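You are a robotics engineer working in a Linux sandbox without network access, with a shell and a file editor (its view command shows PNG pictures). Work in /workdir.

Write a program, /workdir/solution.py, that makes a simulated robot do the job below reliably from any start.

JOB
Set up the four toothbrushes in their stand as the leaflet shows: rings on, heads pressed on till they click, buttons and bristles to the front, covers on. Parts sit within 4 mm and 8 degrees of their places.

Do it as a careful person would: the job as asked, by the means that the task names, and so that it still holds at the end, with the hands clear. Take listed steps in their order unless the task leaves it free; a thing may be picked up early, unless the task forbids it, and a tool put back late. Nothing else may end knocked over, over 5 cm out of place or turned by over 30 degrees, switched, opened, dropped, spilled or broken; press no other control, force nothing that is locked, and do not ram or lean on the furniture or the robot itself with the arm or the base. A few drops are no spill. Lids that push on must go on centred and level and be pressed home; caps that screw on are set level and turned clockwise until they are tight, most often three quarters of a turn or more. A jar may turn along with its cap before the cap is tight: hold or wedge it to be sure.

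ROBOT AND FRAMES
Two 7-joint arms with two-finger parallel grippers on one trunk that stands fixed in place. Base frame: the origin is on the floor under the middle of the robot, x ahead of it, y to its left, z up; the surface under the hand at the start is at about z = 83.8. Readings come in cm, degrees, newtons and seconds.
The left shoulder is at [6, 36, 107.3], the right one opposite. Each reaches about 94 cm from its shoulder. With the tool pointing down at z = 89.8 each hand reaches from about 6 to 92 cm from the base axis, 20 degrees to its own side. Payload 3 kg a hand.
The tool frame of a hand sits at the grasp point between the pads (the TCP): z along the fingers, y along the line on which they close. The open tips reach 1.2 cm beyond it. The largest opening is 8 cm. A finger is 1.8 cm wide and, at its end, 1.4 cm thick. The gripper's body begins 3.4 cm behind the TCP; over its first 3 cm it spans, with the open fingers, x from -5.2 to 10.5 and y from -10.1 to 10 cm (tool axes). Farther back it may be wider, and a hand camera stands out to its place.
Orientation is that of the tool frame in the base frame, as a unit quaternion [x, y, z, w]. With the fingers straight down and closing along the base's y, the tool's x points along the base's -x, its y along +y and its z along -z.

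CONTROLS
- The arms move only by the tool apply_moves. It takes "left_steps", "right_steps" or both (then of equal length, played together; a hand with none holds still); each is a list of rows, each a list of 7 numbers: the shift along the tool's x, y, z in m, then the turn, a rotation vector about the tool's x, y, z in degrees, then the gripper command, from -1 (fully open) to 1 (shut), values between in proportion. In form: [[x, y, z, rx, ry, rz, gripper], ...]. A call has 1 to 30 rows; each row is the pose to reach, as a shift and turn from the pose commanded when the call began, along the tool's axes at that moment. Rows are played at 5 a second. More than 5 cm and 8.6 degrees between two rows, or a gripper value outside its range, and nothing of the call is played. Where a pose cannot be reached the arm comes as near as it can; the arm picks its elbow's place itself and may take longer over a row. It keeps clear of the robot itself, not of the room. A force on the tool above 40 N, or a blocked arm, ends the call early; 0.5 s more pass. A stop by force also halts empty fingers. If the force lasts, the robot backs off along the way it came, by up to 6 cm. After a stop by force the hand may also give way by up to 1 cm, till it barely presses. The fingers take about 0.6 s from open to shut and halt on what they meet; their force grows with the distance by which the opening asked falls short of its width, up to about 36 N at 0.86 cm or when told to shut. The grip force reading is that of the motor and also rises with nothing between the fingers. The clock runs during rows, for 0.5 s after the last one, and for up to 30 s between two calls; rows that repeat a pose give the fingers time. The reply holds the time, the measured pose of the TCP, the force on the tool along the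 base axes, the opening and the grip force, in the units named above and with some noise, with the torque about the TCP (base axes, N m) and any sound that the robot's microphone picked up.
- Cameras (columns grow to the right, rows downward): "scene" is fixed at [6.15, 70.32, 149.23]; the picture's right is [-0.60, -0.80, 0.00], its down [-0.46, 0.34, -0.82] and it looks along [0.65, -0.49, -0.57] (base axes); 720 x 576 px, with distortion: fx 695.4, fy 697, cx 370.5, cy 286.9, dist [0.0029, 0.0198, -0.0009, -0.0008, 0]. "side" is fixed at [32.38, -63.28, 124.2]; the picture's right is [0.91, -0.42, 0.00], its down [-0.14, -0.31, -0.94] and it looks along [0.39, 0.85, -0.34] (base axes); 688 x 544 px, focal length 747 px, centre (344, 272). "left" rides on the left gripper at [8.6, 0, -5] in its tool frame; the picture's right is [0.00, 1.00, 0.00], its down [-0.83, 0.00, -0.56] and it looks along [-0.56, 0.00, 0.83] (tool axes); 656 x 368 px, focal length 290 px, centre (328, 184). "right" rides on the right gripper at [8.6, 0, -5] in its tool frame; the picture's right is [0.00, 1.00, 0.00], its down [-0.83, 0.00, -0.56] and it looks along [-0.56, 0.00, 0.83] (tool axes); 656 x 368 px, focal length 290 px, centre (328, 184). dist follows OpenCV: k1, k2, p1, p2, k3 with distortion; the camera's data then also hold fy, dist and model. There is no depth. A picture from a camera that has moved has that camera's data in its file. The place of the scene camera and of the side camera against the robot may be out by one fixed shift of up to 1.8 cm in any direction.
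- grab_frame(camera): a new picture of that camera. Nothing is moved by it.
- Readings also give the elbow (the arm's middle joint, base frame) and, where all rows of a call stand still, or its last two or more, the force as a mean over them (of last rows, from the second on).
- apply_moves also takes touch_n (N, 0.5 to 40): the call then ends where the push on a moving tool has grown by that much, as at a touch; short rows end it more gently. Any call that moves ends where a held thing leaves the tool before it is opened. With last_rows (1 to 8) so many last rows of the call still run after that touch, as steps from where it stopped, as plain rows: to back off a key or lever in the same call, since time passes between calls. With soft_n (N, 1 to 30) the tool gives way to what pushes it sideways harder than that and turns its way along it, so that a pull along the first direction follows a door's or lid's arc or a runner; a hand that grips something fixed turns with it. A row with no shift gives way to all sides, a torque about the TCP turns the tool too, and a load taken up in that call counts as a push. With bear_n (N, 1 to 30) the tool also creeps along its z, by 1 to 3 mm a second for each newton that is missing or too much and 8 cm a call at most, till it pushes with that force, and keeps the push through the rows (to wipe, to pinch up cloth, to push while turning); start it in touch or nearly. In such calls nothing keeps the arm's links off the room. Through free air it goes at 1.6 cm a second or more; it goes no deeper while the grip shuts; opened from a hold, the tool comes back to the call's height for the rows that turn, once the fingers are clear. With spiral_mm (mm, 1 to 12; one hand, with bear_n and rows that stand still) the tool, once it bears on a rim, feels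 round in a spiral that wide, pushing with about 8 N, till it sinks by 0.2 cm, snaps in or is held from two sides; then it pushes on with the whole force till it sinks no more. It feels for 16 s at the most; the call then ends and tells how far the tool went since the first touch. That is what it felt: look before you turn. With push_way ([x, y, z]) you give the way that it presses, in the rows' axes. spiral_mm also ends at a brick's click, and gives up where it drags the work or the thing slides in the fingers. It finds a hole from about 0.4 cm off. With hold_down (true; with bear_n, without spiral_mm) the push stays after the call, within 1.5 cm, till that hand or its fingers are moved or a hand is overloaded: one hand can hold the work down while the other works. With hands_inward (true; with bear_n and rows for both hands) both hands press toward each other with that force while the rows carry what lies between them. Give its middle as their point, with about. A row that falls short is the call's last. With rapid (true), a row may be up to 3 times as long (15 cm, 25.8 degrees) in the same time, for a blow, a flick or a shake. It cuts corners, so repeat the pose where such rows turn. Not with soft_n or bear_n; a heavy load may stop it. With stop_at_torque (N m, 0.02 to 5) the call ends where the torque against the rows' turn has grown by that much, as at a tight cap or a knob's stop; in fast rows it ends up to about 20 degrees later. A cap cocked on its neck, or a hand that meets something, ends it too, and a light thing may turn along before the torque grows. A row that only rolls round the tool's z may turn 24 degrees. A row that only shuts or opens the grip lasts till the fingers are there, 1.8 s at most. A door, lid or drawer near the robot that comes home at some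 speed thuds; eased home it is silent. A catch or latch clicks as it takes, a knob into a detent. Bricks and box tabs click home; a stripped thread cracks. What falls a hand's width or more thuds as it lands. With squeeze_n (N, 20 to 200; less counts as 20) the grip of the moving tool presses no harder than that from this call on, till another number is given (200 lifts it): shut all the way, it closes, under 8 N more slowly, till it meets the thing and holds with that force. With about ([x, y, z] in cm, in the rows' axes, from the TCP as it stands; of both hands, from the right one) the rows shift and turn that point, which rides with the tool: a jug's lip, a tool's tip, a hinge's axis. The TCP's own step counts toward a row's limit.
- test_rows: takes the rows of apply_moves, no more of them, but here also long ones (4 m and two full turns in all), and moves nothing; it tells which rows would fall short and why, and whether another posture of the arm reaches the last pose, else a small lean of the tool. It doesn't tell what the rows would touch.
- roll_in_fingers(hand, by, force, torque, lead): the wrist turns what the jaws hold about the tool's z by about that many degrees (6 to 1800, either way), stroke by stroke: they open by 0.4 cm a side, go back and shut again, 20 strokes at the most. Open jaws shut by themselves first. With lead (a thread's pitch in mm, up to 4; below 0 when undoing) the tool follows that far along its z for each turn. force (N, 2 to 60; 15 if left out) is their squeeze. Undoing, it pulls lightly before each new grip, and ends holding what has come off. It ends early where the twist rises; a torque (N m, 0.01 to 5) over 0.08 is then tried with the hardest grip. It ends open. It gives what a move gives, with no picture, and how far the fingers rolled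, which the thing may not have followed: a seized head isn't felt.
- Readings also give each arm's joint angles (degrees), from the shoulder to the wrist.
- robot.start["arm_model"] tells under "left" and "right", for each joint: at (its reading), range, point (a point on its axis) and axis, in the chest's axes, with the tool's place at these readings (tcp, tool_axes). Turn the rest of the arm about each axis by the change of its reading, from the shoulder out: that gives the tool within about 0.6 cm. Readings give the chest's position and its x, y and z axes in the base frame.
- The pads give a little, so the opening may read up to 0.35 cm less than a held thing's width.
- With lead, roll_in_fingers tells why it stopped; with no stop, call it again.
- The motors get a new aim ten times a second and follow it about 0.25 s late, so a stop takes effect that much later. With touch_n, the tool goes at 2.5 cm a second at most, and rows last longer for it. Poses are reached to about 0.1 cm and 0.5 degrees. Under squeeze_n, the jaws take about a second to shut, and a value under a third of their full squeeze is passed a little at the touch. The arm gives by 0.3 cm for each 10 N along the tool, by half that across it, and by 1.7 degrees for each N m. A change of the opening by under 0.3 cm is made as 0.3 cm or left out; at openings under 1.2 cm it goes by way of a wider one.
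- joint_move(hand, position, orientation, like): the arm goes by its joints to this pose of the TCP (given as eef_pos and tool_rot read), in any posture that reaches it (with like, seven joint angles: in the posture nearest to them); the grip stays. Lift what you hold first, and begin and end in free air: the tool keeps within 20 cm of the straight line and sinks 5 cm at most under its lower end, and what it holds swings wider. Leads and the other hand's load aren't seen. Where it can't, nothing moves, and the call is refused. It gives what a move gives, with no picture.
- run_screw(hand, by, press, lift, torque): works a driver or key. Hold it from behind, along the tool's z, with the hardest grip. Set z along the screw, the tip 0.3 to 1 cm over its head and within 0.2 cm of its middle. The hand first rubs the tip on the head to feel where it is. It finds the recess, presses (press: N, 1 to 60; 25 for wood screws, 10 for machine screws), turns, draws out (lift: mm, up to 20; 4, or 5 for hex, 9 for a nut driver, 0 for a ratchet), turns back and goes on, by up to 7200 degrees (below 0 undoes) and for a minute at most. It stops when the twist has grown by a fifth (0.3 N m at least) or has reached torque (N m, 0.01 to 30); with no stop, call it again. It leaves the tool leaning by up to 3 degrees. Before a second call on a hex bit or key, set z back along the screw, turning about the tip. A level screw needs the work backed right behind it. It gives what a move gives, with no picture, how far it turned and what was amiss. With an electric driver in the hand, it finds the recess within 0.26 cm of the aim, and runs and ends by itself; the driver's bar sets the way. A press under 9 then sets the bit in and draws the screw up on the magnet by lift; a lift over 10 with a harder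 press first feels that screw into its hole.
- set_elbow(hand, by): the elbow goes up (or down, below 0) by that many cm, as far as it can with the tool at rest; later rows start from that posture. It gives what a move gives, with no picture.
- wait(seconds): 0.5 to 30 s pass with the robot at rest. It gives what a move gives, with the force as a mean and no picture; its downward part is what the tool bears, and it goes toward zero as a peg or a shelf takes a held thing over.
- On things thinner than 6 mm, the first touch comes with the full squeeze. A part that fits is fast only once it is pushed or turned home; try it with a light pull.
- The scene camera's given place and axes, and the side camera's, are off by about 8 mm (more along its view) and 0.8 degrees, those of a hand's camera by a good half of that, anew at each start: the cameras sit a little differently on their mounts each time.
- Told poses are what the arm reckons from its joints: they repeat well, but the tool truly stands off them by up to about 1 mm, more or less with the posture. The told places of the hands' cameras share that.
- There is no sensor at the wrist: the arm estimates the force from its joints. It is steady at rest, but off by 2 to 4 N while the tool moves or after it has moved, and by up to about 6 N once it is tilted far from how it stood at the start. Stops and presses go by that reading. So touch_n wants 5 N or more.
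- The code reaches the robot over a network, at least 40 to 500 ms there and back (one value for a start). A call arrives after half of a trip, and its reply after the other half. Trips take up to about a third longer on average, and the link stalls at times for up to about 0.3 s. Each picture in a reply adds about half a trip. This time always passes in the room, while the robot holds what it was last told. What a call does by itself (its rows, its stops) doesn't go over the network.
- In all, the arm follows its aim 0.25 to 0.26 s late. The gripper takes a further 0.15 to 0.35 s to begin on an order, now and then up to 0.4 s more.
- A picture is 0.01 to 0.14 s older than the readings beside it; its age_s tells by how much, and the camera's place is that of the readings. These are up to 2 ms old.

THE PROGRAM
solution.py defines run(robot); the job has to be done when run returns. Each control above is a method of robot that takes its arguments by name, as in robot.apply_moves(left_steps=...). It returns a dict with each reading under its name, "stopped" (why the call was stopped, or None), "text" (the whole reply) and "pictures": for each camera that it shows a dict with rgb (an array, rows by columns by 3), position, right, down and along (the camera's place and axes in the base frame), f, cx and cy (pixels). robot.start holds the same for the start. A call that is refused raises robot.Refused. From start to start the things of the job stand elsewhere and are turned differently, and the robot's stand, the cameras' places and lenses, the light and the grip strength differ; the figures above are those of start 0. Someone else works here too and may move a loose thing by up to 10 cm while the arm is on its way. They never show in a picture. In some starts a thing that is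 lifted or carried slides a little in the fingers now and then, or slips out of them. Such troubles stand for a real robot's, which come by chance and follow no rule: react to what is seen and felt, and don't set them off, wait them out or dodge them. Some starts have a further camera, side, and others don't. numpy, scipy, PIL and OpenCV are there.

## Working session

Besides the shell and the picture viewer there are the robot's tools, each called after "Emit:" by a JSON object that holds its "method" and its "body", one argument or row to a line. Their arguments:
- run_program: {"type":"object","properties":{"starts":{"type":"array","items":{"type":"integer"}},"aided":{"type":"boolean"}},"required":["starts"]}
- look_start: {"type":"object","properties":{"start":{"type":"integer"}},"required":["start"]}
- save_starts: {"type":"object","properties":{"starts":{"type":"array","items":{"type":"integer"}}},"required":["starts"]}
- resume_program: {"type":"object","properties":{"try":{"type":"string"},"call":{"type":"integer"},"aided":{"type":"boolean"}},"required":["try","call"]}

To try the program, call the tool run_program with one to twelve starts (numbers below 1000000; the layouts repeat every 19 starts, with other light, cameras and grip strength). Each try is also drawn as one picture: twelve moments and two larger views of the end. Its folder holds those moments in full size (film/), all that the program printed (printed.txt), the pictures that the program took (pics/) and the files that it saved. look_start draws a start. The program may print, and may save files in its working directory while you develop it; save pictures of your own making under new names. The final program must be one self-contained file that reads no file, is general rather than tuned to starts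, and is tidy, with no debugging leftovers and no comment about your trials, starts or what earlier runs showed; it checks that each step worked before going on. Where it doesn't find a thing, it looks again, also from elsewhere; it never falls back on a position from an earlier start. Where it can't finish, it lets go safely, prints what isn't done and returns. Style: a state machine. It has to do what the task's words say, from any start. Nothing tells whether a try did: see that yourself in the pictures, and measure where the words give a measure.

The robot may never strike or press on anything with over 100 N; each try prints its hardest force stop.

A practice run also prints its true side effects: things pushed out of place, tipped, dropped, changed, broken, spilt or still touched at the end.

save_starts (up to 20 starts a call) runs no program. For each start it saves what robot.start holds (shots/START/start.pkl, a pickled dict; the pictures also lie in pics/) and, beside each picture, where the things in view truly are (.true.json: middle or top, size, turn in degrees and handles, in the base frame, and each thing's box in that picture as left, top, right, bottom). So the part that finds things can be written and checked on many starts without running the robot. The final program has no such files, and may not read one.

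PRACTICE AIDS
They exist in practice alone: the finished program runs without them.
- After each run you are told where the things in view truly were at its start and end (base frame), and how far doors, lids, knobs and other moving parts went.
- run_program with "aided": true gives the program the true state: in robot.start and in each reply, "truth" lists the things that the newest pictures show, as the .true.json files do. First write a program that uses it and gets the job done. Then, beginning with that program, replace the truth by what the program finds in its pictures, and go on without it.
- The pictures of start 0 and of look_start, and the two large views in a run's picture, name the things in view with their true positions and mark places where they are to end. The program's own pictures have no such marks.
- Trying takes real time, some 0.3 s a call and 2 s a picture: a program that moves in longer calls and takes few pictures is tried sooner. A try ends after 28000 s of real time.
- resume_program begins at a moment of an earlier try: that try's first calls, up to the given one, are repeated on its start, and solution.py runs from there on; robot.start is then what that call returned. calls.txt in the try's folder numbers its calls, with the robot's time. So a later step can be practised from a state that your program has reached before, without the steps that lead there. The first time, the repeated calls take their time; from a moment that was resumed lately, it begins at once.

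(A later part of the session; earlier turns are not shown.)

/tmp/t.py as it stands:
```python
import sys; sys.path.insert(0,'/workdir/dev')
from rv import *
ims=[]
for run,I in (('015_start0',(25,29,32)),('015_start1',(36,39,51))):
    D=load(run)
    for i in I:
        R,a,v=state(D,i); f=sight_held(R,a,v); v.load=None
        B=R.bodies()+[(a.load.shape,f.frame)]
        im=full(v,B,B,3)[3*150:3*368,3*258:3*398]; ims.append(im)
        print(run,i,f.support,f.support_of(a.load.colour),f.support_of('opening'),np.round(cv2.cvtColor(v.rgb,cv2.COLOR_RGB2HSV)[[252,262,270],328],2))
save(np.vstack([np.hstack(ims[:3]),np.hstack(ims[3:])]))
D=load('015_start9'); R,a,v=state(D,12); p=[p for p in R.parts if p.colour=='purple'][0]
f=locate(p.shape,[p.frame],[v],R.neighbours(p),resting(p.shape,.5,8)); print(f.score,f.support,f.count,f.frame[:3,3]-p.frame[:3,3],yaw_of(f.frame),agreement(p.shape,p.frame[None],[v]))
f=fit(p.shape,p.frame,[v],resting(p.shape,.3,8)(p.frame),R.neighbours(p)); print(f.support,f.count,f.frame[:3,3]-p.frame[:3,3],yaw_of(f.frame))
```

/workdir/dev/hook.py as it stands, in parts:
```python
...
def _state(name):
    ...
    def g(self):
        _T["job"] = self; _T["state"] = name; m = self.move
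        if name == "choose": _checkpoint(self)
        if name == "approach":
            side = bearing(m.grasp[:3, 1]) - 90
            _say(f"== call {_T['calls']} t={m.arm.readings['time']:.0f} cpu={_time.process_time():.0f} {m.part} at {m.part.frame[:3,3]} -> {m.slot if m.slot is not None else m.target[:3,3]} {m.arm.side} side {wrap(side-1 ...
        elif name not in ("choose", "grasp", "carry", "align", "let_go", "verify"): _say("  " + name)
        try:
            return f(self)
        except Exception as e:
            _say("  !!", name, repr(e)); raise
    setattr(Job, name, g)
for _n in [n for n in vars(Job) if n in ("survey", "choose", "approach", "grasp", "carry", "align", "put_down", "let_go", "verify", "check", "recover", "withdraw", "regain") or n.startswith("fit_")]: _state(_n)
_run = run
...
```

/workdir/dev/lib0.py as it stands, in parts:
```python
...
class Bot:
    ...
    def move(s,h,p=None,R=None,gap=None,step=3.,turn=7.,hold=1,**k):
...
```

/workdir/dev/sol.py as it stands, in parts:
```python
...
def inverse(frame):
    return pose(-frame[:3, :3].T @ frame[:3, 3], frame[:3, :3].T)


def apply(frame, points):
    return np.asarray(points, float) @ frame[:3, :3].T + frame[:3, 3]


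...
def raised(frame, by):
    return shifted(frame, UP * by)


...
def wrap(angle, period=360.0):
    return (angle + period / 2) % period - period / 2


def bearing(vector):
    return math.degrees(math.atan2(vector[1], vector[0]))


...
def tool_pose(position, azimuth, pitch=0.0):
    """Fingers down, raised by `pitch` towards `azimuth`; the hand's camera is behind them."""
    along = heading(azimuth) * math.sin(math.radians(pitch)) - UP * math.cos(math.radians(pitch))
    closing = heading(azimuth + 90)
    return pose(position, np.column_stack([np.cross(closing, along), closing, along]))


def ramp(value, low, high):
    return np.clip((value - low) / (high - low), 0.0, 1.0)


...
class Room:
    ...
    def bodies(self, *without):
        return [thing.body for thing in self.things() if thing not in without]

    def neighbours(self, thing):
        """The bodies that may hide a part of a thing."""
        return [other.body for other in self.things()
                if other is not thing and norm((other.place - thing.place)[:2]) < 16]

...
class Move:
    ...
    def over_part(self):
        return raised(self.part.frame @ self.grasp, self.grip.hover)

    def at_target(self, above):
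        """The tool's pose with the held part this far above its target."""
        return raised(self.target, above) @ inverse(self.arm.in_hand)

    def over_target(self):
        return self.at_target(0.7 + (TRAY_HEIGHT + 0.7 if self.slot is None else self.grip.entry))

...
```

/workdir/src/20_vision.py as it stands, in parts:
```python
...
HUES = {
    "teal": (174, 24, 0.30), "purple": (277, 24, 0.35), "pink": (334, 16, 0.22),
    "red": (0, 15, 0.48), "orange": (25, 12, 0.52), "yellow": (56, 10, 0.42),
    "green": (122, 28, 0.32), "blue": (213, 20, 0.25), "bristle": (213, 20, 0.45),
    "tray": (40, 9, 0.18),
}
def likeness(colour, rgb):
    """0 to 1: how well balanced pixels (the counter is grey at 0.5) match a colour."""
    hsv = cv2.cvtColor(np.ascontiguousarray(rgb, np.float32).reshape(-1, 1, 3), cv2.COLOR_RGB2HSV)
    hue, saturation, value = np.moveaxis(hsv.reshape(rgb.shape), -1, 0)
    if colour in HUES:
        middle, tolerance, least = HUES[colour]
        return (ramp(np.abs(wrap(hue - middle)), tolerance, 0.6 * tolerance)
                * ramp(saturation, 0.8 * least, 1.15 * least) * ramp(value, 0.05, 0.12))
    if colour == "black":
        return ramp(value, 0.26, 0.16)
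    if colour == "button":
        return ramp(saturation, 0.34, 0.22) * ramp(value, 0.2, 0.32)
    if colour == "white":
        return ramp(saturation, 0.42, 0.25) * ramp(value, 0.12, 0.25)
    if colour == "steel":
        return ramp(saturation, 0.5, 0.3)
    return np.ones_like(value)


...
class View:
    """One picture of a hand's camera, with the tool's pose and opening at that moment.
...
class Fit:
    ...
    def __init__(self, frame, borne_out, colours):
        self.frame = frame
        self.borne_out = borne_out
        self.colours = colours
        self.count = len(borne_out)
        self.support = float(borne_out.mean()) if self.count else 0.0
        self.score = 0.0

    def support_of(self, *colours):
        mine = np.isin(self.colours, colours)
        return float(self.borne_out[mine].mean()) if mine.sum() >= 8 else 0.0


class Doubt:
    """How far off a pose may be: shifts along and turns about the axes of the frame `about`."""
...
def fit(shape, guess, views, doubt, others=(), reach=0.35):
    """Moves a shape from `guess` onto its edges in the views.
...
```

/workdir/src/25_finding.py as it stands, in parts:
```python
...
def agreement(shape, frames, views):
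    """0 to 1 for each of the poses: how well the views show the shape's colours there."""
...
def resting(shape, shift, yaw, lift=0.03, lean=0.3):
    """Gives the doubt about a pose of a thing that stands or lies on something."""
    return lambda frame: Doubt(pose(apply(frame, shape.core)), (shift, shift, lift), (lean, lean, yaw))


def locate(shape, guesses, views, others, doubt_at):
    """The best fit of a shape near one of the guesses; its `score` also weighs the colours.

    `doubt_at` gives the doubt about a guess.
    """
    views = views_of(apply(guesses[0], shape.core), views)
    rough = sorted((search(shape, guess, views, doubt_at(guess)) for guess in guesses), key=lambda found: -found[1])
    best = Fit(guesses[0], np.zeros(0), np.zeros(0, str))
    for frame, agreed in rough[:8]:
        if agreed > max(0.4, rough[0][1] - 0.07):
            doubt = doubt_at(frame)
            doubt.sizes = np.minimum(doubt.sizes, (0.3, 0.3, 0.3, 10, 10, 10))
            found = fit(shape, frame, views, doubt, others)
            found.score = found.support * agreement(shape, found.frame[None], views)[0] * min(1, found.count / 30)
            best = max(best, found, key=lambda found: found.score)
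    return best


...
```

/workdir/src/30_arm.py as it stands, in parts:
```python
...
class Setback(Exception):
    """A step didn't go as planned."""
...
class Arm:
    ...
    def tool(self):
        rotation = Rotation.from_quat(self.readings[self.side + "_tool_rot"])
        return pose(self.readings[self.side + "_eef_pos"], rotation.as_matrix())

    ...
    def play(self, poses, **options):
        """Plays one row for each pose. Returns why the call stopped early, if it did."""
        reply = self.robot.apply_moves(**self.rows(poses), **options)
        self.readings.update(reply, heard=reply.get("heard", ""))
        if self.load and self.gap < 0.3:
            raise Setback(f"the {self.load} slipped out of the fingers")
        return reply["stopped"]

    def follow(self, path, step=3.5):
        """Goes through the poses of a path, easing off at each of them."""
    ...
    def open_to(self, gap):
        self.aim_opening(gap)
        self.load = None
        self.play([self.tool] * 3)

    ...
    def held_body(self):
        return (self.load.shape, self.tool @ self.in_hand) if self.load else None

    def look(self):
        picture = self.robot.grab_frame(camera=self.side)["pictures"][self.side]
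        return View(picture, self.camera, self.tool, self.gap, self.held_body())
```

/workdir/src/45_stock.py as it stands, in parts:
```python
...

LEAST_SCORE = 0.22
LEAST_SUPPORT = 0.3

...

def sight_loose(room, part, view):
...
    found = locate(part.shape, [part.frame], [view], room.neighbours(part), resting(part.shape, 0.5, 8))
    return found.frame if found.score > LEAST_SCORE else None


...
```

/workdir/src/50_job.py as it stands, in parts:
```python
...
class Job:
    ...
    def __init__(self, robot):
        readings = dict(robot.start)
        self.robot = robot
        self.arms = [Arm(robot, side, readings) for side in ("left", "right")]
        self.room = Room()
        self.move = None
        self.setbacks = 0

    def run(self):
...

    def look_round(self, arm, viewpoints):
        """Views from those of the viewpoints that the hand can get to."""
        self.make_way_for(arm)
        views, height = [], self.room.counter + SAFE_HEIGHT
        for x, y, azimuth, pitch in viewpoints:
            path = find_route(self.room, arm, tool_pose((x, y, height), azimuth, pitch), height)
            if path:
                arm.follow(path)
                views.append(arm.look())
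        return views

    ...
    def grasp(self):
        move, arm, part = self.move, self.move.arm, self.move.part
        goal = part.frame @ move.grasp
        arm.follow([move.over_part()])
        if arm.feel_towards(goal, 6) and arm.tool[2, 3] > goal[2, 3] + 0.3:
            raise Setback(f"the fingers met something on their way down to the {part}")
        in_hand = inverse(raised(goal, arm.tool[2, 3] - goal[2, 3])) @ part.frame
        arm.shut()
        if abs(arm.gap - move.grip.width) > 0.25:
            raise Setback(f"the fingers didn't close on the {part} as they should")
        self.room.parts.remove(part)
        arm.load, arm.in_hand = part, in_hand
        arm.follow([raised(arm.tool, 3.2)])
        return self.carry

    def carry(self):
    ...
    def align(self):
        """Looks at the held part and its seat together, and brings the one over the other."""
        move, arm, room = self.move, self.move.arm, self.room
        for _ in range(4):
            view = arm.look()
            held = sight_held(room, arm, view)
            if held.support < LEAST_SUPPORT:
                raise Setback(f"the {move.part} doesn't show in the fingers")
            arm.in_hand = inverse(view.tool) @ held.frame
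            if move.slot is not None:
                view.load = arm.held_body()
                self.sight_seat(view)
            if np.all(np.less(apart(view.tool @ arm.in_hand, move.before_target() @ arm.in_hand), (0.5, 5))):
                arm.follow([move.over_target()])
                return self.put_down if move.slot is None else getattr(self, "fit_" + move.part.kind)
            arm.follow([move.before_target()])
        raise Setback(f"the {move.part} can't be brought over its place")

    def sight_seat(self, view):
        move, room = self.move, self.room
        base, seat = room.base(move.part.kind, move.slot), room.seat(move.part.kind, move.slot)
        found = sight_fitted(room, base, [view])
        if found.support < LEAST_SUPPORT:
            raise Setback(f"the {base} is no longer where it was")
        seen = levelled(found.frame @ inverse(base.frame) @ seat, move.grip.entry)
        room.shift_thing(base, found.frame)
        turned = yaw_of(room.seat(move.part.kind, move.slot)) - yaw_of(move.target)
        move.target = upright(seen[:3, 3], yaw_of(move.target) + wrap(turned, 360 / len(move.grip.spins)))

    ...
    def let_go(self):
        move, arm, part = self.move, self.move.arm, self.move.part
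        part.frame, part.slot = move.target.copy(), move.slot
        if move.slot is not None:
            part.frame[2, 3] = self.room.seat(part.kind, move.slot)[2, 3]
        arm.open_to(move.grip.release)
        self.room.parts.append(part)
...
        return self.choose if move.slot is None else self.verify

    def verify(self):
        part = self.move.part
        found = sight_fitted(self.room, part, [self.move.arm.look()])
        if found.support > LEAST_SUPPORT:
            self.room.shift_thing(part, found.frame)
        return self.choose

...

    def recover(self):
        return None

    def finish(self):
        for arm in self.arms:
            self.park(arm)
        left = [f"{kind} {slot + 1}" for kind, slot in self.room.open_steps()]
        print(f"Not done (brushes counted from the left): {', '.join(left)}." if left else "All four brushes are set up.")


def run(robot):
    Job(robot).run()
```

View /tmp/v.png

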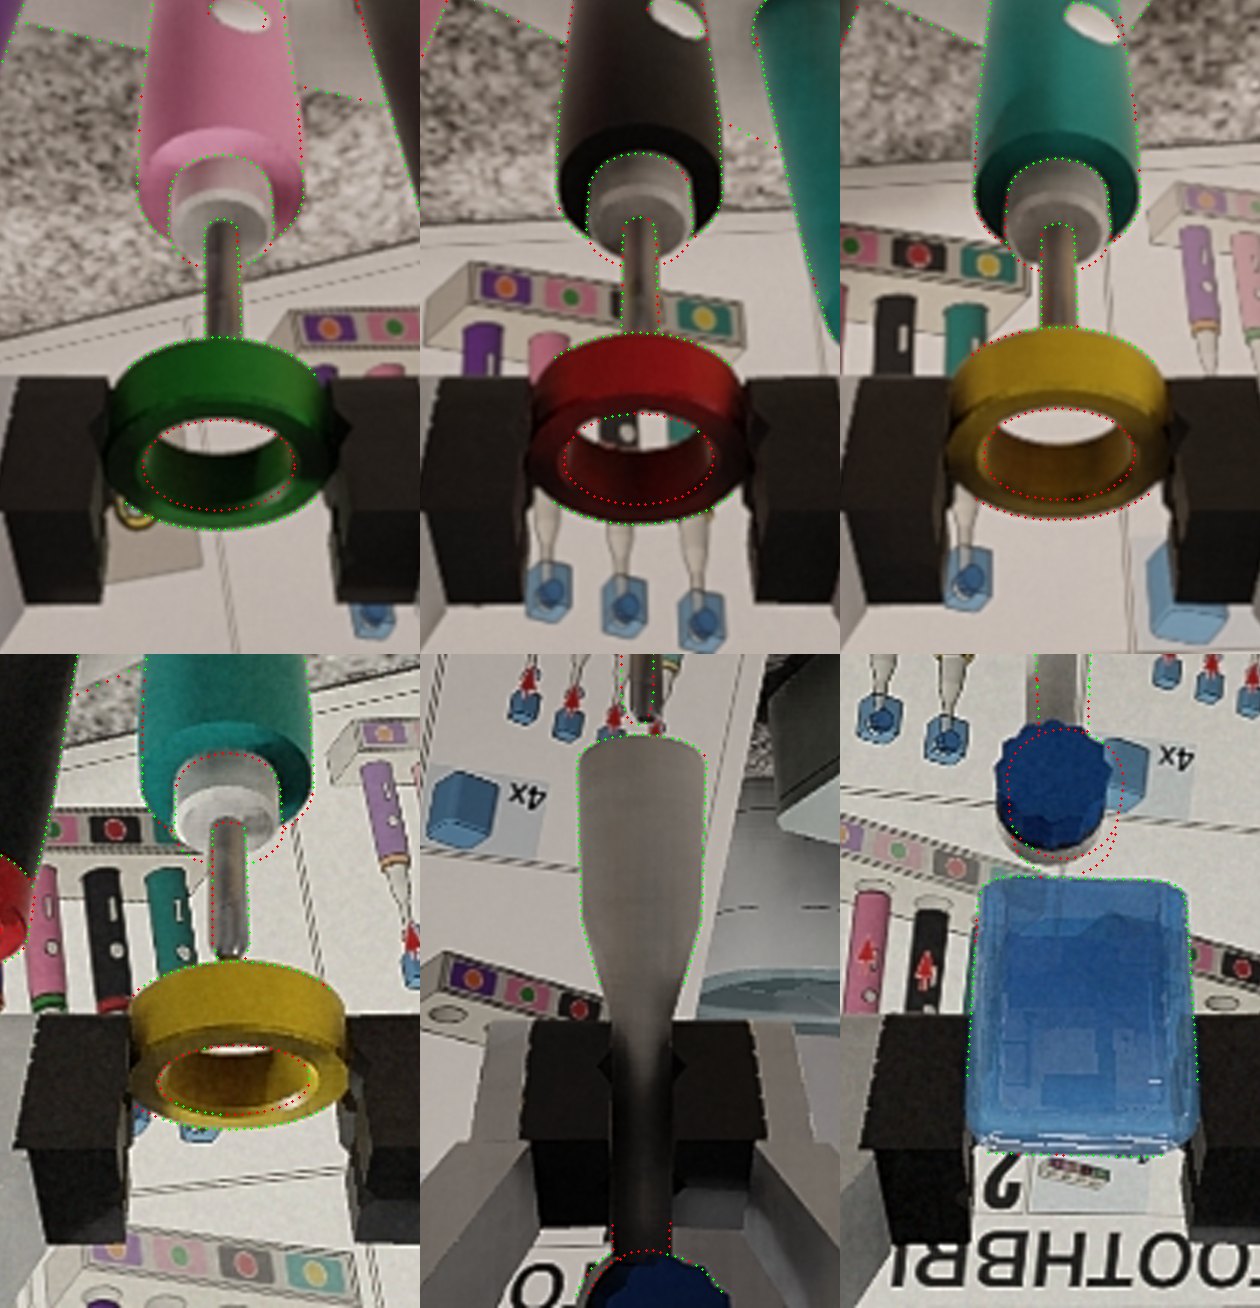

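```bash
cd /workdir && python3 - <<'E'
p='/workdir/src/20_vision.py'; s=open(p).read()
s=s.replace('''        middle, tolerance, least = HUES[colour]
        return (ramp(np.abs(wrap(hue - middle)), tolerance, 0.6 * tolerance)
''','''        middle, tolerance, least = HUES[colour]
        if colour == "yellow":
            tolerance = tolerance + 10 * ramp(saturation, 0.62, 0.78)
        return (ramp(np.abs(wrap(hue - middle)) / tolerance, 1.0, 0.6)
''')
s=s.replace('''        self.support = float(borne_out.mean()) if self.count else 0.0
''','''        self.support = self.support_of(*set(colours) - {"opening"})
''')
open(p,'w').write(s)
p='/workdir/src/25_finding.py'; s=open(p).read()
s=s.replace("found.score = found.support * agreement(shape, found.frame[None], views)[0] * min(1, found.count / 30)","found.score = found.borne_out.sum() / max(found.count, 30) * agreement(shape, found.frame[None], views)[0]")
open(p,'w').write(s)
p='/workdir/src/45_stock.py'; s=open(p).read()
a=s.index("def sight_loose")
s=s[:a]+'''def borne_out(found, thing):
    return min(found.support, found.support_of(thing.shape.pieces[0].colour)) > LEAST_SUPPORT


def yaw_doubt(thing, frame, view, usual):
    """A handle's turn shows only from the side that has the button, a ring's not at all."""
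    aside = abs(bearing(apply(inverse(frame), view.eye))) > 55
    return 0.2 if thing.kind == "ring" or thing.kind == "handle" and aside else usual


def sight_loose(room, part, view):
    """The pose of a loose part from close by; None if it isn't there."""
    others, doubt_at = room.neighbours(part), resting(part.shape, 0.5, yaw_doubt(part, part.frame, view, 8))
    found = fit(part.shape, part.frame, [view], doubt_at(part.frame), others, reach=0.5)
    if found.support < 0.55:
        found = max(found, locate(part.shape, [part.frame], [view], others, doubt_at), key=lambda each: each.support)
    return found.frame if borne_out(found, part) else None


def sight_fitted(room, thing, view, loose=1.0):
    """The fit of the stand or of a part in it, which is within about `loose` times the usual doubt."""
    if thing.kind == "stand":
        doubt = resting(thing.shape, 0.3 * loose, 2 * loose, lift=0.08, lean=0.1)
    else:
        yaw = yaw_doubt(thing, thing.frame, view, 5 * loose)
        doubt = resting(thing.shape, 0.25 * loose, yaw, lift=0.08 * loose, lean=0.5 * loose)
    return fit(thing.shape, thing.frame, [view], doubt(thing.frame), room.neighbours(thing), reach=0.45 * loose)


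def sight_held(room, arm, view, loose=1.0):
    """The fit of the part in a hand, which may have slid or swung between the pads."""
    view = View(view.picture, view.camera, view.tool, view.gap)
    shape, frame = arm.held_body()
    about = tool_pose(view.tool[:3, 3], bearing(view.tool[:3, 1]) - 90)
    doubt = Doubt(about, (0.12 * loose, 0.06, 0.1 * loose), (0.8, 1.0 * loose, yaw_doubt(arm.load, frame, view, 3)))
    return fit(shape, frame, [view], doubt, room.bodies(), reach=0.3 * loose)
'''
s=s.replace("LEAST_SCORE = 0.22\n","")
open(p,'w').write(s)
p='/workdir/src/30_arm.py'; s=open(p).read()
s=s.replace('''            raise Setback(f"the {self.load} slipped out of the fingers")''','''            lost, self.load = self.load, None
            raise Setback(f"the {lost} slipped out of the fingers")''')
open(p,'w').write(s)
p='/workdir/src/50_job.py'; s=open(p).read()
s=s.replace("sight_fitted(room, base, [view])","sight_fitted(room, base, view)").replace("sight_fitted(self.room, part, [self.move.arm.look()])","sight_fitted(self.room, part, self.move.arm.look())")
s=s.replace('''        self.move = None
        self.setbacks = 0''','''        self.move = None
        self.way_out = None
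        self.setbacks = 0''')
s=s.replace('''        arm.follow([move.over_part()])
        if arm.feel''','''        arm.follow([move.over_part()])
        self.way_out = arm.tool
        if arm.feel''')
s=s.replace('''        arm.follow([raised(arm.tool, 3.2)])
''','''        arm.follow([raised(arm.tool, 3.2)])
        self.way_out = None
''')
s=s.replace('''                arm.follow([move.over_target()])
''','''                arm.follow([move.over_target()])
                self.way_out = move.at_target(move.grip.hover)
''')
s=s.replace('''        arm.follow([move.at_target(move.grip.hover)])
''','''        self.withdraw()
''')
s=s.replace('''    def look_round(self''','''    def withdraw(self):
        """Lifts the working hand from between things, if that is where it is."""
        way_out, self.way_out = self.way_out, None
        if way_out is not None:
            self.move.arm.follow([way_out])

    def look_round(self''')
s=s.replace('''    def recover(self):
        return None
''','''    def recover(self):
        """Gets the hand free and has everything looked at again."""
        if self.move:
            arm = self.move.arm
            if not arm.load:
                arm.open_to(self.move.grip.opening)
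            self.withdraw()
            if arm.load:
                return None
        return self.survey
''')
open(p,'w').write(s)
p='/workdir/dev/hook.py'; s=open(p).read()
s=s.replace('''"recover", "withdraw", "regain")''','''"recover", "regain")''').replace('''"let_go", "verify"): _say''','''"let_go", "verify") and not name.startswith("fit_"): _say''')
s+='''
MOST_SETBACKS = 3
'''
open(p,'w').write(s)
E
python3 dev/build.py dev/hook.py; export OMP_NUM_THREADS=1; python3 /tmp/t.py 2>&1 | grep 015; python3 dev/t3.py 2 15
```

```text
015_start0 25 1.0 1.0 0.0 [[ 11.96   0.14   0.21]
015_start0 29 1.0 1.0 0.09803921568627451 [[ 49.47   0.21   0.26]
015_start0 32 0.6274509803921569 0.6274509803921569 0.1 [[22.43  0.3   0.24]
015_start1 36 0.9107142857142857 0.9107142857142857 0.375 [[49.83  0.11  0.62]
015_start1 39 0.8083333333333333 0.4782608695652174 0.0 [[30.47  0.08  0.33]
015_start1 51 0.9326923076923077 0.9326923076923077 0.0 [[214.48   0.69   0.43]
== 2 stand (array([ 0.05, -0.09]), 0.3, np.float64(1.0))
   handle (-0.08 -0.08 0.1 -1) (-0.13 -0.13 0.1 -1) (0.01 -0.13 0.0 -2) (-0.07 -0.12 0.0 -0) [[0.47], [0.65], [0.51], [0.48]] 5.3
   ring (-0.03 -0.16 0.0 -0) (-0.01 -0.11 0.0 0) (0.03 -0.13 -0.0 0) (-0.07 -0.17 0.0 0) [[0.64], [0.58], [0.41, 0.0, 0.05, 0.42], [0.64]] 1.2
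   cover (0.07 -0.08 0.0 -2) (0.07 -0.04 -0.0 -1) (0.03 -0.04 -0.0 1) (-0.01 -0.04 -0.0 -1) [[0.52, 0.57, 0.56, 0.53]] 1.0
   head (0.08 -0.16 0.0 -3) (0.11 -0.09 0.0 4) (0.25 -0.10 0.0 -1) (-0.28 -6.74 0.0 34) [[0.61, 0.64, 0.67, 0.65]] 3.7
== 15 stand (array([-0.05, -0.03]), -0.4, np.float64(1.0))
   handle (-0.01 -0.16 0.0 1) (-0.14 -0.09 0.0 1) (0.01 -0.18 0.0 -1) (-0.09 -0.14 0.0 1) [[0.56], [0.6], [0.52], [0.5]] 4.9
   ring (-0.07 -0.15 0.0 0) (-0.07 -0.12 0.1 -0) (-0.02 -0.12 0.0 -0) (-0.06 -0.13 0.0 0) [[0.68], [0.43, 0.0, 0.05, 0.0, 0.4, 0.42], [0.49], [0.61]] 1.2
   cover (-0.02 -0.01 0.0 -0) (0.03 -0.04 -0.0 -1) (0.05 -0.06 -0.0 -1) (0.02 -0.00 -0.0 -2) [[0.74, 0.58, 0.59, 0.58]] 0.9
   head (0.15 -0.08 0.0 0) (1.18 -6.61 0.0 28) (0.15 0.05 0.0 4) (0.12 -0.05 0.0 2) [[0.67, 0.74, 0.71, 0.7]] 3.2
```

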